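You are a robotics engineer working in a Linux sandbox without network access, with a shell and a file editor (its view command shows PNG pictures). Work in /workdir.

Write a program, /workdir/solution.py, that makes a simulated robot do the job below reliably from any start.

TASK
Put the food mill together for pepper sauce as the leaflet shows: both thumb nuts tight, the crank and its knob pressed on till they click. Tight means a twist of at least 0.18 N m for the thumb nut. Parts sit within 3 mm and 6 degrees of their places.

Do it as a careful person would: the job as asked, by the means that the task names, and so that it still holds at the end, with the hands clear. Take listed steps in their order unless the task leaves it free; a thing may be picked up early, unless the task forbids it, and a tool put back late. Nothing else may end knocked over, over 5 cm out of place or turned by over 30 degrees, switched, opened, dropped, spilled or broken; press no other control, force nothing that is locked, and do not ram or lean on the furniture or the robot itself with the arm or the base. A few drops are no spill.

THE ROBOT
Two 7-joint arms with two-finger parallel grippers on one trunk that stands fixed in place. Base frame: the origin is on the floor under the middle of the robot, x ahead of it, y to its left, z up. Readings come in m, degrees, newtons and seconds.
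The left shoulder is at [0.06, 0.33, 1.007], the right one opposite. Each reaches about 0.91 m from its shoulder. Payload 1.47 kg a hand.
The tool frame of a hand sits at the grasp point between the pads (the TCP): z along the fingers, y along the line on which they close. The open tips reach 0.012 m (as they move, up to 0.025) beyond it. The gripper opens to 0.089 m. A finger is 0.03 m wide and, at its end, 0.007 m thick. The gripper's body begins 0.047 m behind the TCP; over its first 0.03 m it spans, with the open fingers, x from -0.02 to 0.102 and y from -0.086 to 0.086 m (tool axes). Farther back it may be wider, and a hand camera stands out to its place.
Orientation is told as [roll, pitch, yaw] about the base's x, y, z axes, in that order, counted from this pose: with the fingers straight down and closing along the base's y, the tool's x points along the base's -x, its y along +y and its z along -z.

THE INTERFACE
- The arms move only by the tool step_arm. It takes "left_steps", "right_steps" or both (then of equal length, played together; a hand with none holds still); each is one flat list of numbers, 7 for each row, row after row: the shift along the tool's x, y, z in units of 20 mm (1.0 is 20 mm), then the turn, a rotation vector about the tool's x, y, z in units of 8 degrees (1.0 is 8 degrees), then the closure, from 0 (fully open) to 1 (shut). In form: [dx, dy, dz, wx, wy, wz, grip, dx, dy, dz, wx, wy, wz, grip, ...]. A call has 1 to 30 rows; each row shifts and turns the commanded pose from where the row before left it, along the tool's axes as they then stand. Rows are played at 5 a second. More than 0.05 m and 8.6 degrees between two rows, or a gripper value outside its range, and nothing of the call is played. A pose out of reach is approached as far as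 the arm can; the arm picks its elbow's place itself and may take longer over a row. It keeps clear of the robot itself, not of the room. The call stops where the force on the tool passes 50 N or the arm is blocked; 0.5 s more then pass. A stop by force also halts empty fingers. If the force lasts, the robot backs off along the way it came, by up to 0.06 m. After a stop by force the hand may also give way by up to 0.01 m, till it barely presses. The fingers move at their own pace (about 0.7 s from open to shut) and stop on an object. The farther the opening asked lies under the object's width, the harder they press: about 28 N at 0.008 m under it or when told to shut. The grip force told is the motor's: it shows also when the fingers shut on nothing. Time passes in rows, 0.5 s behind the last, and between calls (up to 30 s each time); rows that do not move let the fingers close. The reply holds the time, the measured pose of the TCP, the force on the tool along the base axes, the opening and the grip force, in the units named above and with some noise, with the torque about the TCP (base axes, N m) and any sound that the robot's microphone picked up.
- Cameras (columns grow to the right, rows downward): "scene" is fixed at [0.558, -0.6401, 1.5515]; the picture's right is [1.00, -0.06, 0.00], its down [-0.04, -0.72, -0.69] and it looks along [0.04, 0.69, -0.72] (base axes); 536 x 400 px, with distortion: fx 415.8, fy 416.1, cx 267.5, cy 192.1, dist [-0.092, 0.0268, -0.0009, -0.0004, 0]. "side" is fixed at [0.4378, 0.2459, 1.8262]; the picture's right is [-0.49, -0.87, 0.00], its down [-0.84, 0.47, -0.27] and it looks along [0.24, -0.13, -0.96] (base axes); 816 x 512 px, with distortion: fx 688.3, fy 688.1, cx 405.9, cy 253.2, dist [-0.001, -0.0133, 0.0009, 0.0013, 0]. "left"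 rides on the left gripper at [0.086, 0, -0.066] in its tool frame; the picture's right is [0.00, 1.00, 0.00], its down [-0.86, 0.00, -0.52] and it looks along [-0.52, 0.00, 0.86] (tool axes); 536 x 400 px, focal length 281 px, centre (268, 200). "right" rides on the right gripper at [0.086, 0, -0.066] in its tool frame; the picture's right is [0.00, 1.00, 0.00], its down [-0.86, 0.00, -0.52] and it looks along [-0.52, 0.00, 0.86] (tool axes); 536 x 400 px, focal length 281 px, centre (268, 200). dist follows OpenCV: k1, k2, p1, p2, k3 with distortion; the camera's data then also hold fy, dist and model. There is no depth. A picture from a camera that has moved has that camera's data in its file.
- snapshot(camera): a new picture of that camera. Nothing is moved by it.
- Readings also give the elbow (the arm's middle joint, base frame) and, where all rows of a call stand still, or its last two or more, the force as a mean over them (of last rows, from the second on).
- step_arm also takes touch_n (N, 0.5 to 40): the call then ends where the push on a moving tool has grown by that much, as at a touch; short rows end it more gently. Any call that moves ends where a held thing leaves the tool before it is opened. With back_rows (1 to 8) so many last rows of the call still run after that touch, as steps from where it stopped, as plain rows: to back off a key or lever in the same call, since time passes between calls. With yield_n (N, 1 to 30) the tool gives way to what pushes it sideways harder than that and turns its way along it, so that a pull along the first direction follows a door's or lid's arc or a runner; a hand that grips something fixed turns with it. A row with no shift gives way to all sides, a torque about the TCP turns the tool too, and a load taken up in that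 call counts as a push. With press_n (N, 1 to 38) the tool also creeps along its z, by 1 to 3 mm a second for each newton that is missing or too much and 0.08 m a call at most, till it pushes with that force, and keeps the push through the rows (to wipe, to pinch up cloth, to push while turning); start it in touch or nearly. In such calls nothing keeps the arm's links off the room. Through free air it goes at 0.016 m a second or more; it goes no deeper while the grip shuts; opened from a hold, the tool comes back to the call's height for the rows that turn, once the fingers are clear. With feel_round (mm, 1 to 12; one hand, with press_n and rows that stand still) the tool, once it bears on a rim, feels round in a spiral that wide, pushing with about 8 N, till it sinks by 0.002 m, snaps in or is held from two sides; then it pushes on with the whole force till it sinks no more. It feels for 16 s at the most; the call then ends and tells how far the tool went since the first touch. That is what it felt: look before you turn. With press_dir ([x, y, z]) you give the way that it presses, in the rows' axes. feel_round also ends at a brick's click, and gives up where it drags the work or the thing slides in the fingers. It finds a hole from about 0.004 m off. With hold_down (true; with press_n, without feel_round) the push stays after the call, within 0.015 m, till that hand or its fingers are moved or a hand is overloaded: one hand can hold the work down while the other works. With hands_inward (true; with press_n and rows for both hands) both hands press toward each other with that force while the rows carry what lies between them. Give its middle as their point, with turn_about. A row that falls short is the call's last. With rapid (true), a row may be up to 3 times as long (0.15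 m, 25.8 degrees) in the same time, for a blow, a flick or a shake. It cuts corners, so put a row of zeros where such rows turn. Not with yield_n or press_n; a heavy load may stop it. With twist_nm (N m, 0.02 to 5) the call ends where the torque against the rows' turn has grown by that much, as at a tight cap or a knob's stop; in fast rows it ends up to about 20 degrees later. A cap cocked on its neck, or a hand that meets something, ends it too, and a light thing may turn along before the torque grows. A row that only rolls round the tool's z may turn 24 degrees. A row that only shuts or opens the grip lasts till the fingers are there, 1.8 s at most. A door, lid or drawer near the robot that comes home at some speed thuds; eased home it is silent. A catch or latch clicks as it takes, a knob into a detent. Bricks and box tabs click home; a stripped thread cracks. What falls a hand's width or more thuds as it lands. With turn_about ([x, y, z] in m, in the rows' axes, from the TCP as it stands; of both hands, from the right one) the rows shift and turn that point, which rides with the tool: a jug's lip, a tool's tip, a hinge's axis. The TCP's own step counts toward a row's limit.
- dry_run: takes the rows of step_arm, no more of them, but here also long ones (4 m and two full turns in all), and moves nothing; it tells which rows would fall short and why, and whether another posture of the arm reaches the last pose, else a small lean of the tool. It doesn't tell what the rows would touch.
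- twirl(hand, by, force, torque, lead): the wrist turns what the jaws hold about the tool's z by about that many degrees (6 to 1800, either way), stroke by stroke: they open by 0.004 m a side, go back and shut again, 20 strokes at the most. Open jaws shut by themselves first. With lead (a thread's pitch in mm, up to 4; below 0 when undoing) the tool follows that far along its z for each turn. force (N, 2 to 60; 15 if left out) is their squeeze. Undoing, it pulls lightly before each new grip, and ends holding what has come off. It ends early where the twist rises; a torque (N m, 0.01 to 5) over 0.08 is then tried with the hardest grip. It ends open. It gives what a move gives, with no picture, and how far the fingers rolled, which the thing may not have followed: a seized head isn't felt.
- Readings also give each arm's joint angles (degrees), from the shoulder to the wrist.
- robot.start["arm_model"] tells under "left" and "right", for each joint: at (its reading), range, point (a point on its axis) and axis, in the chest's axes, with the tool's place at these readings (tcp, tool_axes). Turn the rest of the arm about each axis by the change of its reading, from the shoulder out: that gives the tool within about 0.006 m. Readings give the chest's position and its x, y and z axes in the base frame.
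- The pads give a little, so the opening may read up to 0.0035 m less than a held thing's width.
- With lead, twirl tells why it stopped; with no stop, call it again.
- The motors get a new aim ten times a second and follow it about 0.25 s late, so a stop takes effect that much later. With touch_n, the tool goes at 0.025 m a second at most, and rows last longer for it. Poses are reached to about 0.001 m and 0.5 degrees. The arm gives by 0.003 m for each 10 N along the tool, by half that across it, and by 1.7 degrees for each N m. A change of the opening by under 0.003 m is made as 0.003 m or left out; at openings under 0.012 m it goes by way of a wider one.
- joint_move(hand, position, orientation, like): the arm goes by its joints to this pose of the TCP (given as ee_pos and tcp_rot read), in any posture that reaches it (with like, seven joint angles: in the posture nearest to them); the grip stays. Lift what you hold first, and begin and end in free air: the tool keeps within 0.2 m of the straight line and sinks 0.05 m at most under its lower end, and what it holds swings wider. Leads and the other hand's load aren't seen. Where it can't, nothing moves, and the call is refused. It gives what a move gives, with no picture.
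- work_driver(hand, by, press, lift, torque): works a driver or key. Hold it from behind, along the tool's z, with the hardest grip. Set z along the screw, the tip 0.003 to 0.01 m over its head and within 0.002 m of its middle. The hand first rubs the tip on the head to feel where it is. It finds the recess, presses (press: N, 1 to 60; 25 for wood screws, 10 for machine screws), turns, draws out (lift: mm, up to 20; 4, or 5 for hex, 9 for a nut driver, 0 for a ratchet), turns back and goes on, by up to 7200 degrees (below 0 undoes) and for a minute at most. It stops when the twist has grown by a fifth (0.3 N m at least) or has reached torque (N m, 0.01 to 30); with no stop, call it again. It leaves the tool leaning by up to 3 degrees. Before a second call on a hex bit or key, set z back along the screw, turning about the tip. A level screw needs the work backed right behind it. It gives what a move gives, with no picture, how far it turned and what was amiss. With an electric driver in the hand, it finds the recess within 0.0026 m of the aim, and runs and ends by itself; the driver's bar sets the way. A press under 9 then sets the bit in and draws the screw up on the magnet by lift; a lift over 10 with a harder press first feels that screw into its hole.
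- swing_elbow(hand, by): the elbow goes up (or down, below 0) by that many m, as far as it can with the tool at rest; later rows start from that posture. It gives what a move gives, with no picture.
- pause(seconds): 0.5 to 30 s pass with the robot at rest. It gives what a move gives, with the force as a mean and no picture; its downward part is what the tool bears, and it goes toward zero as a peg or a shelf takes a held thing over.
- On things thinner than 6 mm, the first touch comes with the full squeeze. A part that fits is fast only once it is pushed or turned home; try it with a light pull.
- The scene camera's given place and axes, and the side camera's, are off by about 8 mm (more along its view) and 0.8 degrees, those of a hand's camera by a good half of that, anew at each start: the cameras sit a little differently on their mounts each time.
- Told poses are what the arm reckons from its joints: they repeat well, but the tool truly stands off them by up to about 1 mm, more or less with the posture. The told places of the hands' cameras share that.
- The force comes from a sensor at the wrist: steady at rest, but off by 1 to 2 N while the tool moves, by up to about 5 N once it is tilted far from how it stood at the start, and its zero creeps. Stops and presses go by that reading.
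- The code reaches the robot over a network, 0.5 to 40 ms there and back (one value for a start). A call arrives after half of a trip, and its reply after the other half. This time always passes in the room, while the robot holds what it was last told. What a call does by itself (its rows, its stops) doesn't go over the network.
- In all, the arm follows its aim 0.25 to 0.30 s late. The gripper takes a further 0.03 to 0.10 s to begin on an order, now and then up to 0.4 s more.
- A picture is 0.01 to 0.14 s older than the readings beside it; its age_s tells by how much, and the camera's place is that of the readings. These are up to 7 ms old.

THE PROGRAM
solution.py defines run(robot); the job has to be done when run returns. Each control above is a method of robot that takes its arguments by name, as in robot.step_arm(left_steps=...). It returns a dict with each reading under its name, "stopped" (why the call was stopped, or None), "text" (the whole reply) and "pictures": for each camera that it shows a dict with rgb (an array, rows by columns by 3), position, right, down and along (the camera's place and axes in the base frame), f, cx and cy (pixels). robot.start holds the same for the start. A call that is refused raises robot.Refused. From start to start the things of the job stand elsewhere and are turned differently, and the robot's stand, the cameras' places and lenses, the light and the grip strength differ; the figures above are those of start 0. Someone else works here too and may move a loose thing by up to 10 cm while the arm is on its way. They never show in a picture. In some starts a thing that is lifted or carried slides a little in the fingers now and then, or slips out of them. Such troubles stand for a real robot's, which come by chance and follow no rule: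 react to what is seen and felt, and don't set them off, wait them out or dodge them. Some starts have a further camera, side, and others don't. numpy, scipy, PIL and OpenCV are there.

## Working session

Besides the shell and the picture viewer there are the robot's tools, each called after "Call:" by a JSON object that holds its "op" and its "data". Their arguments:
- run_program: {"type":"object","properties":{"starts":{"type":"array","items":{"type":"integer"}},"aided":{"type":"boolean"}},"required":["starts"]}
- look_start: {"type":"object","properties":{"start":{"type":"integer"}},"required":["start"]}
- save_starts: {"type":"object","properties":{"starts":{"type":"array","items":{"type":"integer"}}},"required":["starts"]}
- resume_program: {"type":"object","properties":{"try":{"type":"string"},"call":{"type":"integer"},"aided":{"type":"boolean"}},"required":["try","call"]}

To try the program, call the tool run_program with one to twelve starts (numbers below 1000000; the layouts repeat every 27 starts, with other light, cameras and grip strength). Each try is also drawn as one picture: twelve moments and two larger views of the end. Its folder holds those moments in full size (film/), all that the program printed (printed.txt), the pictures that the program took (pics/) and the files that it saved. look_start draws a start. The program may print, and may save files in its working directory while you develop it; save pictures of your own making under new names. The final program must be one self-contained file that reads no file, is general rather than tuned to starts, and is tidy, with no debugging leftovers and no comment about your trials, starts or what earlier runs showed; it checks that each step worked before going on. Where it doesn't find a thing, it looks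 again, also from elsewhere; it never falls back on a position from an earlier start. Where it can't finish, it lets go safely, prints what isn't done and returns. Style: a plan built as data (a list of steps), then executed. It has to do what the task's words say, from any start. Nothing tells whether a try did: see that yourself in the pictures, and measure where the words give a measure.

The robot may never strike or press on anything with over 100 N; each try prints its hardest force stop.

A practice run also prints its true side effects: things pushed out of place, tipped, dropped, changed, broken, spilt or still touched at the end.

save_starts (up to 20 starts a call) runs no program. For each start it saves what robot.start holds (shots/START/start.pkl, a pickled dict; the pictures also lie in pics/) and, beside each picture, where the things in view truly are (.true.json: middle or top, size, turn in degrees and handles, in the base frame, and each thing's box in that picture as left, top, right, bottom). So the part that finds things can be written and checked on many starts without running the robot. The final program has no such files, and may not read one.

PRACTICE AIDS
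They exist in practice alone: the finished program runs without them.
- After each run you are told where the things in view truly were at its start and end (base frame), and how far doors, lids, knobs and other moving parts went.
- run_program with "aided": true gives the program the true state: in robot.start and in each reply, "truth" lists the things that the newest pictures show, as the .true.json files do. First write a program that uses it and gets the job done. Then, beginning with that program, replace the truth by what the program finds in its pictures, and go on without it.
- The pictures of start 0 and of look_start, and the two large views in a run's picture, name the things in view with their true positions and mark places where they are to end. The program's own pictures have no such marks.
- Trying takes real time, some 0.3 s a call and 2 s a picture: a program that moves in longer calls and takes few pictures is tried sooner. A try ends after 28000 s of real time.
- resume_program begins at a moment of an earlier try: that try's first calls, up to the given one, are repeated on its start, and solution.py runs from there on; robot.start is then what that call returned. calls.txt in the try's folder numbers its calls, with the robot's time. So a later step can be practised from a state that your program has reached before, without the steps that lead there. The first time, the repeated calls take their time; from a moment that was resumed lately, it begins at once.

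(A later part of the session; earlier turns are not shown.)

Call:
{"op": "run_program", "data": {"starts": [1,2,5,6,10,11], "aided": true}}

```text
start 1: the program ran to its end; ended at 234 s after 125 calls; force stops 0; side effects: none; picture: runs/026_start1/film.png
truly, at the start (base frame, m): food mill bowl middle [0.737, 0.095, 0.815], turned -89.0 degrees; sieve disc middle [0.587, 0.281, 0.751], turned 172.0 degrees; mill paddle middle [0.775, 0.315, 0.799], turned -115.0 degrees; spacer sleeve middle [0.673, 0.405, 0.751], turned -147.0 degrees; cross bar middle [0.665, -0.081, 0.748], turned -2.0 degrees; thumb nut middle [0.686, -0.211, 0.748], turned -180.0 degrees; thumb nut middle [0.624, -0.204, 0.748], turned -158.0 degrees; mill crank middle [0.742, -0.217, 0.751], turned -69.0 degrees; crank knob middle [0.651, -0.13, 0.759], turned -178.0 degrees
truly, at the end (base frame, m): food mill bowl middle [0.737, 0.095, 0.815], turned -88.0 degrees; sieve disc middle [0.688, 0.094, 0.811], turned 172.0 degrees; mill paddle middle [0.697, 0.184, 0.799], turned -98.0 degrees; spacer sleeve middle [0.673, 0.405, 0.751], turned -147.0 degrees; cross bar middle [0.665, -0.081, 0.748], turned -2.0 degrees; thumb nut middle [0.686, -0.211, 0.748], turned -180.0 degrees; thumb nut middle [0.624, -0.204, 0.748], turned -158.0 degrees; mill crank middle [0.742, -0.217, 0.751], turned -69.0 degrees; crank knob middle [0.651, -0.13, 0.759], turned -178.0 degrees; rubber bung middle [0.618, 0.549, 0.753], turned 180.0 degrees; gift box left front ear middle [0.57, -0.551, 0.741], turned to -0.0 degrees (shut 90.0, open 0.0); gift box left inner wall middle [0.649, -0.479, 0.741], turned to -0.0 degrees (shut 90.0, open 0.0); gift box left wall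 top middle [0.649, -0.51, 0.741], turned to -0.0 degrees (shut 90.0, open 0.0); gift box left outer wall middle [0.649, -0.541, 0.741], turned to -0.0 degrees (shut 90.0, open 0.0); jar lid middle [0.598, 0.659, 0.757], turned 180.0 degrees; airlock cap middle [0.713, 0.564, 0.748], turned 180.0 degrees
truly, parts that move: gift box left front ear turns from 90 (shut) to 0 (open) degrees: -0 at the start, -0 to -0 on the way, -0 at the end; gift box left inner wall turns from 90 (shut) to 0 (open) degrees: -0 at the start, -0 to -0 on the way, -0 at the end; gift box left wall top turns from 90 (shut) to 0 (open) degrees: -0 at the start, -0 to -0 on the way, -0 at the end; gift box left outer wall turns from 90 (shut) to 0 (open) degrees: -0 at the start, -0 to -0 on the way, -0 at the end; gift box front wall turns from 90 (shut) to 0 (open) degrees: 0 at the start, 0 to 0 on the way, 0 at the end; gift box left back ear turns from 90 (shut) to 0 (open) degrees: 0 at the start, 0 to 0 on the way, 0 at the end
92 trouble: still held
111 trouble: the paddle slipped out of the fingers
128 trouble: no hand gets at the paddle where it lies
159 trouble: no hand gets at the paddle where it lies
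190 trouble: no hand gets at the paddle where it lies
220 trouble: no hand gets at the paddle where it lies
234 not done: put the paddle on the disc's pin; put the sleeve on the shaft; put the cross bar on cpu 72s

start 2: the program ran to its end; ended at 284 s after 140 calls; force stops 0; side effects: none; picture: runs/026_start2/film.png
truly, at the start (base frame, m): food mill bowl middle [0.709, 0.099, 0.815], turned -91.0 degrees; sieve disc middle [0.598, 0.289, 0.751], turned 169.0 degrees; mill paddle middle [0.772, 0.312, 0.799], turned -66.0 degrees; spacer sleeve middle [0.696, 0.413, 0.751], turned -170.0 degrees; cross bar middle [0.667, -0.058, 0.748], turned 2.0 degrees; thumb nut middle [0.547, -0.125, 0.748], turned 158.0 degrees; thumb nut middle [0.633, -0.171, 0.748], turned -164.0 degrees; mill crank middle [0.728, -0.225, 0.751], turned -124.0 degrees; crank knob middle [0.711, -0.131, 0.759], turned 159.0 degrees; jar lid middle [0.598, 0.659, 0.757], turned -180.0 degrees; rubber bung middle [0.618, 0.549, 0.753], turned -180.0 degrees
truly, at the end (base frame, m): food mill bowl middle [0.709, 0.099, 0.815], turned -91.0 degrees; sieve disc middle [0.66, 0.098, 0.811], turned 149.0 degrees; mill paddle middle [0.65, 0.101, 0.867], turned -61.0 degrees; spacer sleeve middle [0.696, 0.413, 0.751], turned -170.0 degrees; cross bar middle [0.667, -0.058, 0.748], turned 2.0 degrees; thumb nut middle [0.547, -0.125, 0.748], turned 158.0 degrees; thumb nut middle [0.633, -0.171, 0.748], turned -164.0 degrees; mill crank middle [0.728, -0.225, 0.751], turned -124.0 degrees; crank knob middle [0.711, -0.131, 0.759], turned 159.0 degrees; rubber bung middle [0.618, 0.549, 0.753], turned -180.0 degrees; gift box left front ear middle [0.571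, -0.55, 0.741], turned to -0.0 degrees (shut 90.0, open 0.0); gift box left inner wall middle [0.649, -0.479, 0.741], turned to -0.0 degrees (shut 90.0, open 0.0); gift box left wall top middle [0.649, -0.51, 0.741], turned to -0.0 degrees (shut 90.0, open 0.0); gift box left outer wall middle [0.649, -0.541, 0.741], turned to -0.0 degrees (shut 90.0, open 0.0); jar lid middle [0.598, 0.659, 0.757], turned -180.0 degrees; airlock cap middle [0.713, 0.564, 0.748], turned 180.0 degrees
truly, parts that move: gift box left front ear turns from 90 (shut) to 0 (open) degrees: -0 at the start, -0 to -0 on the way, -0 at the end; gift box left inner wall turns from 90 (shut) to 0 (open) degrees: -0 at the start, -0 to -0 on the way, -0 at the end; gift box left wall top turns from 90 (shut) to 0 (open) degrees: -0 at the start, -0 to -0 on the way, -0 at the end; gift box left outer wall turns from 90 (shut) to 0 (open) degrees: -0 at the start, -0 to -0 on the way, -0 at the end; gift box front wall turns from 90 (shut) to 0 (open) degrees: 0 at the start, 0 to 0 on the way, 0 at the end; gift box left back ear turns from 90 (shut) to 0 (open) degrees: 0 at the start, 0 to 0 on the way, 0 at the end; gift box left lid wing turns from 90 (shut) to 0 (open) degrees: 0 at the start, 0 to 0 on the way, 0 at the end
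90 trouble: the bowl isn't where it was
143 trouble: the paddle slipped out of the fingers
193 trouble: the paddle slipped out of the fingers
271 trouble: the paddle is nowhere to be seen
284 not done: put the paddle on the disc's pin; put the sleeve on the shaft; put the cross bar on cpu 83s

start 5: the program ran to its end; ended at 261 s after 131 calls; force stops 0; side effects: none; picture: runs/026_start5/film.png
truly, at the start (base frame, m): food mill bowl middle [0.721, 0.091, 0.815], turned -86.0 degrees; sieve disc middle [0.612, 0.294, 0.751], turned -177.0 degrees; mill paddle middle [0.746, 0.32, 0.799], turned -106.0 degrees; spacer sleeve middle [0.686, 0.409, 0.751], turned 146.0 degrees; cross bar middle [0.689, -0.063, 0.748], turned -3.0 degrees; thumb nut middle [0.558, -0.143, 0.748], turned -151.0 degrees; thumb nut middle [0.578, -0.238, 0.748], turned 168.0 degrees; mill crank middle [0.652, -0.206, 0.751], turned -81.0 degrees; crank knob middle [0.823, -0.173, 0.759], turned -177.0 degrees
truly, at the end (base frame, m): food mill bowl middle [0.721, 0.091, 0.815], turned -86.0 degrees; sieve disc middle [0.673, 0.087, 0.811], turned -176.0 degrees; mill paddle middle [0.876, 0.404, 0.765], turned 116.0 degrees; spacer sleeve middle [0.686, 0.409, 0.751], turned 146.0 degrees; cross bar middle [0.689, -0.063, 0.748], turned -3.0 degrees; thumb nut middle [0.558, -0.143, 0.748], turned -151.0 degrees; thumb nut middle [0.578, -0.238, 0.748], turned 168.0 degrees; mill crank middle [0.652, -0.206, 0.751], turned -81.0 degrees; crank knob middle [0.823, -0.173, 0.759], turned -177.0 degrees; rubber bung middle [0.618, 0.549, 0.753], turned 180.0 degrees; gift box left front ear middle [0.57, -0.551, 0.741], turned to -0.0 degrees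 (shut 90.0, open 0.0); gift box left inner wall middle [0.649, -0.479, 0.741], turned to -0.0 degrees (shut 90.0, open 0.0); gift box left wall top middle [0.649, -0.51, 0.741], turned to -0.0 degrees (shut 90.0, open 0.0); gift box left outer wall middle [0.649, -0.541, 0.741], turned to -0.0 degrees (shut 90.0, open 0.0); jar lid middle [0.598, 0.659, 0.757], turned 180.0 degrees; airlock cap middle [0.713, 0.564, 0.748], turned 180.0 degrees
truly, parts that move: gift box left front ear turns from 90 (shut) to 0 (open) degrees: -0 at the start, -0 to -0 on the way, -0 at the end; gift box left inner wall turns from 90 (shut) to 0 (open) degrees: -0 at the start, -0 to -0 on the way, -0 at the end; gift box left wall top turns from 90 (shut) to 0 (open) degrees: -0 at the start, -0 to -0 on the way, -0 at the end; gift box left outer wall turns from 90 (shut) to 0 (open) degrees: -0 at the start, -0 to -0 on the way, -0 at the end; gift box front wall turns from 90 (shut) to 0 (open) degrees: 0 at the start, 0 to 0 on the way, 0 at the end; gift box left back ear turns from 90 (shut) to 0 (open) degrees: 0 at the start, 0 to 0 on the way, 0 at the end; gift box left lid wing turns from 90 (shut) to 0 (open) degrees: 0 at the start, 0 to 0 on the way, 0 at the end
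96 trouble: the paddle slipped out of the fingers
201 trouble: the fingers met something on their way round the paddle
216 trouble: the fingers met something on their way round the paddle
229 trouble: the fingers met something on their way round the paddle
242 trouble: the fingers met something on their way round the paddle
255 trouble: the fingers met something on their way round the paddle
261 not done: put the paddle on the disc's pin; put the sleeve on the shaft; put the cross bar on cpu 76s

start 6: the program ran to its end; ended at 455 s after 253 calls; force stops 0; side effects: none; picture: runs/026_start6/film.png
truly, at the start (base frame, m): food mill bowl middle [0.695, 0.098, 0.815], turned -97.0 degrees; sieve disc middle [0.595, 0.294, 0.751], turned -180.0 degrees; mill paddle middle [0.814, 0.318, 0.799], turned -114.0 degrees; spacer sleeve middle [0.574, 0.383, 0.751], turned 164.0 degrees; cross bar middle [0.673, -0.067, 0.748], turned 6.0 degrees; thumb nut middle [0.624, -0.184, 0.748], turned -158.0 degrees; thumb nut middle [0.578, -0.246, 0.748], turned 152.0 degrees; mill crank middle [0.75, -0.219, 0.751], turned -125.0 degrees; crank knob middle [0.718, -0.129, 0.759], turned 164.0 degrees
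truly, at the end (base frame, m): food mill bowl middle [0.694, 0.101, 0.815], turned -96.0 degrees; sieve disc middle [0.646, 0.105, 0.811], turned -166.0 degrees; mill paddle middle [0.646, 0.105, 0.861], turned -96.0 degrees; spacer sleeve middle [0.646, 0.105, 0.858], turned 164.0 degrees; cross bar middle [0.646, 0.106, 0.879], turned 84.0 degrees; thumb nut middle [0.624, -0.184, 0.748], turned -158.0 degrees; thumb nut middle [0.578, -0.246, 0.748], turned 152.0 degrees; mill crank middle [0.75, -0.219, 0.751], turned -125.0 degrees; crank knob middle [0.718, -0.129, 0.759], turned 164.0 degrees; gift box left front ear middle [0.571, -0.55, 0.741], turned to -0.0 degrees (shut 90.0, open 0.0); rubber bung middle [0.618, 0.549, 0.753], turned -180.0 degrees; gift box left inner wall middle [0.649, -0.479, 0.741], turned to -0.0 degrees (shut 90.0, open 0.0); gift box left wall top middle [0.649, -0.51, 0.741], turned to -0.0 degrees (shut 90.0, open 0.0); gift box left outer wall middle [0.649, -0.541, 0.741], turned to -0.0 degrees (shut 90.0, open 0.0); jar lid middle [0.598, 0.659, 0.757], turned -180.0 degrees; airlock cap middle [0.713, 0.564, 0.748], turned 180.0 degrees
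truly, parts that move: gift box left front ear turns from 90 (shut) to 0 (open) degrees: -0 at the start, -0 to -0 on the way, -0 at the end; gift box left inner wall turns from 90 (shut) to 0 (open) degrees: -0 at the start, -0 to -0 on the way, -0 at the end; gift box left wall top turns from 90 (shut) to 0 (open) degrees: -0 at the start, -0 to -0 on the way, -0 at the end; gift box left outer wall turns from 90 (shut) to 0 (open) degrees: -0 at the start, -0 to -0 on the way, -0 at the end; gift box front wall turns from 90 (shut) to 0 (open) degrees: 0 at the start, 0 to 0 on the way, 0 at the end; gift box left back ear turns from 90 (shut) to 0 (open) degrees: 0 at the start, 0 to 0 on the way, 0 at the end
63 trouble: the fingers didn't get hold of the sieve disc
70 trouble: the sieve disc needs another grip
137 trouble: the paddle slipped out of the fingers
186 trouble: the paddle slipped out of the fingers
292 trouble: the cross bar slipped out of the fingers
336 trouble: the cross bar slipped out of the fingers
382 trouble: the cross bar slipped out of the fingers
454 The food mill is put together. cpu 89s

start 10: the program ran to its end; ended at 296 s after 153 calls; force stops 0; side effects: none; picture: runs/026_start10/film.png
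truly, at the start (base frame, m): food mill bowl middle [0.716, 0.09, 0.815], turned -86.0 degrees; sieve disc middle [0.616, 0.288, 0.751], turned 175.0 degrees; mill paddle middle [0.79, 0.314, 0.799], turned -68.0 degrees; spacer sleeve middle [0.694, 0.41, 0.751], turned 149.0 degrees; cross bar middle [0.652, -0.065, 0.748], turned 2.0 degrees; thumb nut middle [0.556, -0.142, 0.748], turned -159.0 degrees; thumb nut middle [0.559, -0.244, 0.748], turned -158.0 degrees; mill crank middle [0.631, -0.166, 0.751], turned -115.0 degrees; crank knob middle [0.718, -0.166, 0.759], turned -145.0 degrees
truly, at the end (base frame, m): food mill bowl middle [0.716, 0.09, 0.815], turned -86.0 degrees; sieve disc middle [0.667, 0.086, 0.811], turned 174.0 degrees; mill paddle middle [0.916, 0.375, 0.765], turned -168.0 degrees; spacer sleeve middle [0.694, 0.41, 0.751], turned 149.0 degrees; cross bar middle [0.652, -0.065, 0.748], turned 2.0 degrees; thumb nut middle [0.556, -0.142, 0.748], turned -159.0 degrees; thumb nut middle [0.559, -0.244, 0.748], turned -158.0 degrees; mill crank middle [0.631, -0.166, 0.751], turned -115.0 degrees; crank knob middle [0.718, -0.166, 0.759], turned -145.0 degrees; gift box left front ear middle [0.57, -0.551, 0.741], turned to -0.0 degrees (shut 90.0, open 0.0); rubber bung middle [0.618, 0.549, 0.753], turned 180.0 degrees; gift box left inner wall middle [0.649, -0.479, 0.741], turned to -0.0 degrees (shut 90.0, open 0.0); gift box left wall top middle [0.649, -0.51, 0.741], turned to -0.0 degrees (shut 90.0, open 0.0); gift box left outer wall middle [0.649, -0.541, 0.741], turned to -0.0 degrees (shut 90.0, open 0.0); jar lid middle [0.598, 0.659, 0.757], turned 180.0 degrees; airlock cap middle [0.713, 0.564, 0.748], turned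 180.0 degrees
truly, parts that move: gift box left front ear turns from 90 (shut) to 0 (open) degrees: -0 at the start, -0 to -0 on the way, -0 at the end; gift box left inner wall turns from 90 (shut) to 0 (open) degrees: -0 at the start, -0 to -0 on the way, -0 at the end; gift box left wall top turns from 90 (shut) to 0 (open) degrees: -0 at the start, -0 to -0 on the way, -0 at the end; gift box left outer wall turns from 90 (shut) to 0 (open) degrees: -0 at the start, -0 to -0 on the way, -0 at the end; gift box front wall turns from 90 (shut) to 0 (open) degrees: 0 at the start, 0 to 0 on the way, 0 at the end; gift box left back ear turns from 90 (shut) to 0 (open) degrees: 0 at the start, 0 to 0 on the way, 0 at the end
58 trouble: the sieve disc isn't where it was
122 trouble: the paddle slipped out of the fingers
170 trouble: the paddle slipped out of the fingers
187 trouble: no hand gets at the paddle where it lies
219 trouble: no hand gets at the paddle where it lies
251 trouble: no hand gets at the paddle where it lies
283 trouble: no hand gets at the paddle where it lies
296 not done: put the paddle on the disc's pin; put the sleeve on the shaft; put the cross bar on cpu 85s

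start 11: the program ran to its end; ended at 460 s after 257 calls; force stops 0; side effects: none; picture: runs/026_start11/film.png
truly, at the start (base frame, m): food mill bowl middle [0.689, 0.095, 0.815], turned -89.0 degrees; sieve disc middle [0.574, 0.326, 0.751], turned 171.0 degrees; mill paddle middle [0.756, 0.324, 0.799], turned -71.0 degrees; spacer sleeve middle [0.668, 0.396, 0.751], turned -175.0 degrees; cross bar middle [0.706, -0.075, 0.748], turned 6.0 degrees; thumb nut middle [0.541, -0.145, 0.748], turned 171.0 degrees; thumb nut middle [0.687, -0.189, 0.748], turned -152.0 degrees; mill crank middle [0.615, -0.191, 0.751], turned -87.0 degrees; crank knob middle [0.755, -0.135, 0.759], turned 168.0 degrees
truly, at the end (base frame, m): food mill bowl middle [0.689, 0.095, 0.815], turned -89.0 degrees; sieve disc middle [0.641, 0.093, 0.811], turned 170.0 degrees; mill paddle middle [0.641, 0.093, 0.861], turned -88.0 degrees; spacer sleeve middle [0.641, 0.093, 0.858], turned -174.0 degrees; cross bar middle [0.66, 0.072, 0.89], turned 77.0 degrees; thumb nut middle [0.541, -0.145, 0.748], turned 171.0 degrees; thumb nut middle [0.687, -0.189, 0.748], turned -152.0 degrees; mill crank middle [0.615, -0.191, 0.751], turned -87.0 degrees; crank knob middle [0.755, -0.135, 0.759], turned 168.0 degrees; rubber bung middle [0.618, 0.549, 0.753], turned 180.0 degrees; gift box left front ear middle [0.57, -0.551, 0.741], turned to -0.0 degrees (shut 90.0, open 0.0); gift box left inner wall middle [0.649, -0.479, 0.741], turned to -0.0 degrees (shut 90.0, open 0.0); gift box left wall top middle [0.649, -0.51, 0.741], turned to -0.0 degrees (shut 90.0, open 0.0); gift box left outer wall middle [0.649, -0.541, 0.741], turned to -0.0 degrees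 (shut 90.0, open 0.0); jar lid middle [0.598, 0.659, 0.757], turned 180.0 degrees; airlock cap middle [0.713, 0.564, 0.748], turned 180.0 degrees
truly, parts that move: gift box left front ear turns from 90 (shut) to 0 (open) degrees: -0 at the start, -0 to -0 on the way, -0 at the end; gift box left inner wall turns from 90 (shut) to 0 (open) degrees: -0 at the start, -0 to -0 on the way, -0 at the end; gift box left wall top turns from 90 (shut) to 0 (open) degrees: -0 at the start, -0 to -0 on the way, -0 at the end; gift box left outer wall turns from 90 (shut) to 0 (open) degrees: -0 at the start, -0 to -0 on the way, -0 at the end; gift box front wall turns from 90 (shut) to 0 (open) degrees: 0 at the start, 0 to 0 on the way, 0 at the end; gift box left back ear turns from 90 (shut) to 0 (open) degrees: 0 at the start, 0 to 0 on the way, 0 at the end; gift box left lid wing turns from 90 (shut) to 0 (open) degrees: 0 at the start, 0 to 0 on the way, 0 at the end
60 trouble: the sieve disc isn't where it was
123 trouble: the paddle slipped out of the fingers
171 trouble: the paddle slipped out of the fingers
274 trouble: the cross bar slipped out of the fingers
318 trouble: the cross bar slipped out of the fingers
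373 trouble: the cross bar slipped out of the fingers
451 trouble: the cross bar is nowhere to be seen
460 not done: put the cross bar on cpu 96s
```

```bash
cd /workdir && wc -l src/*.py && cat dev/build.sh && ls
```

```text
  308 src/a_geom.py
  174 src/b_vision.py
  148 src/c_arm.py
  215 src/d_scene.py
  207 src/e_grips.py
  464 src/f_job.py
 1516 total
#!/bin/bash
cd /workdir; python3 - <<'P'
import glob
open('dev/sol.py','w').write('\n\n'.join(open(f).read().rstrip('\n')+'\n' for f in sorted(glob.glob('src/*.py'))))
P
cat dev/sol.py "$@" > solution.py
dev
pics
runs
shots
solution.py
src
start0
summ.py
```

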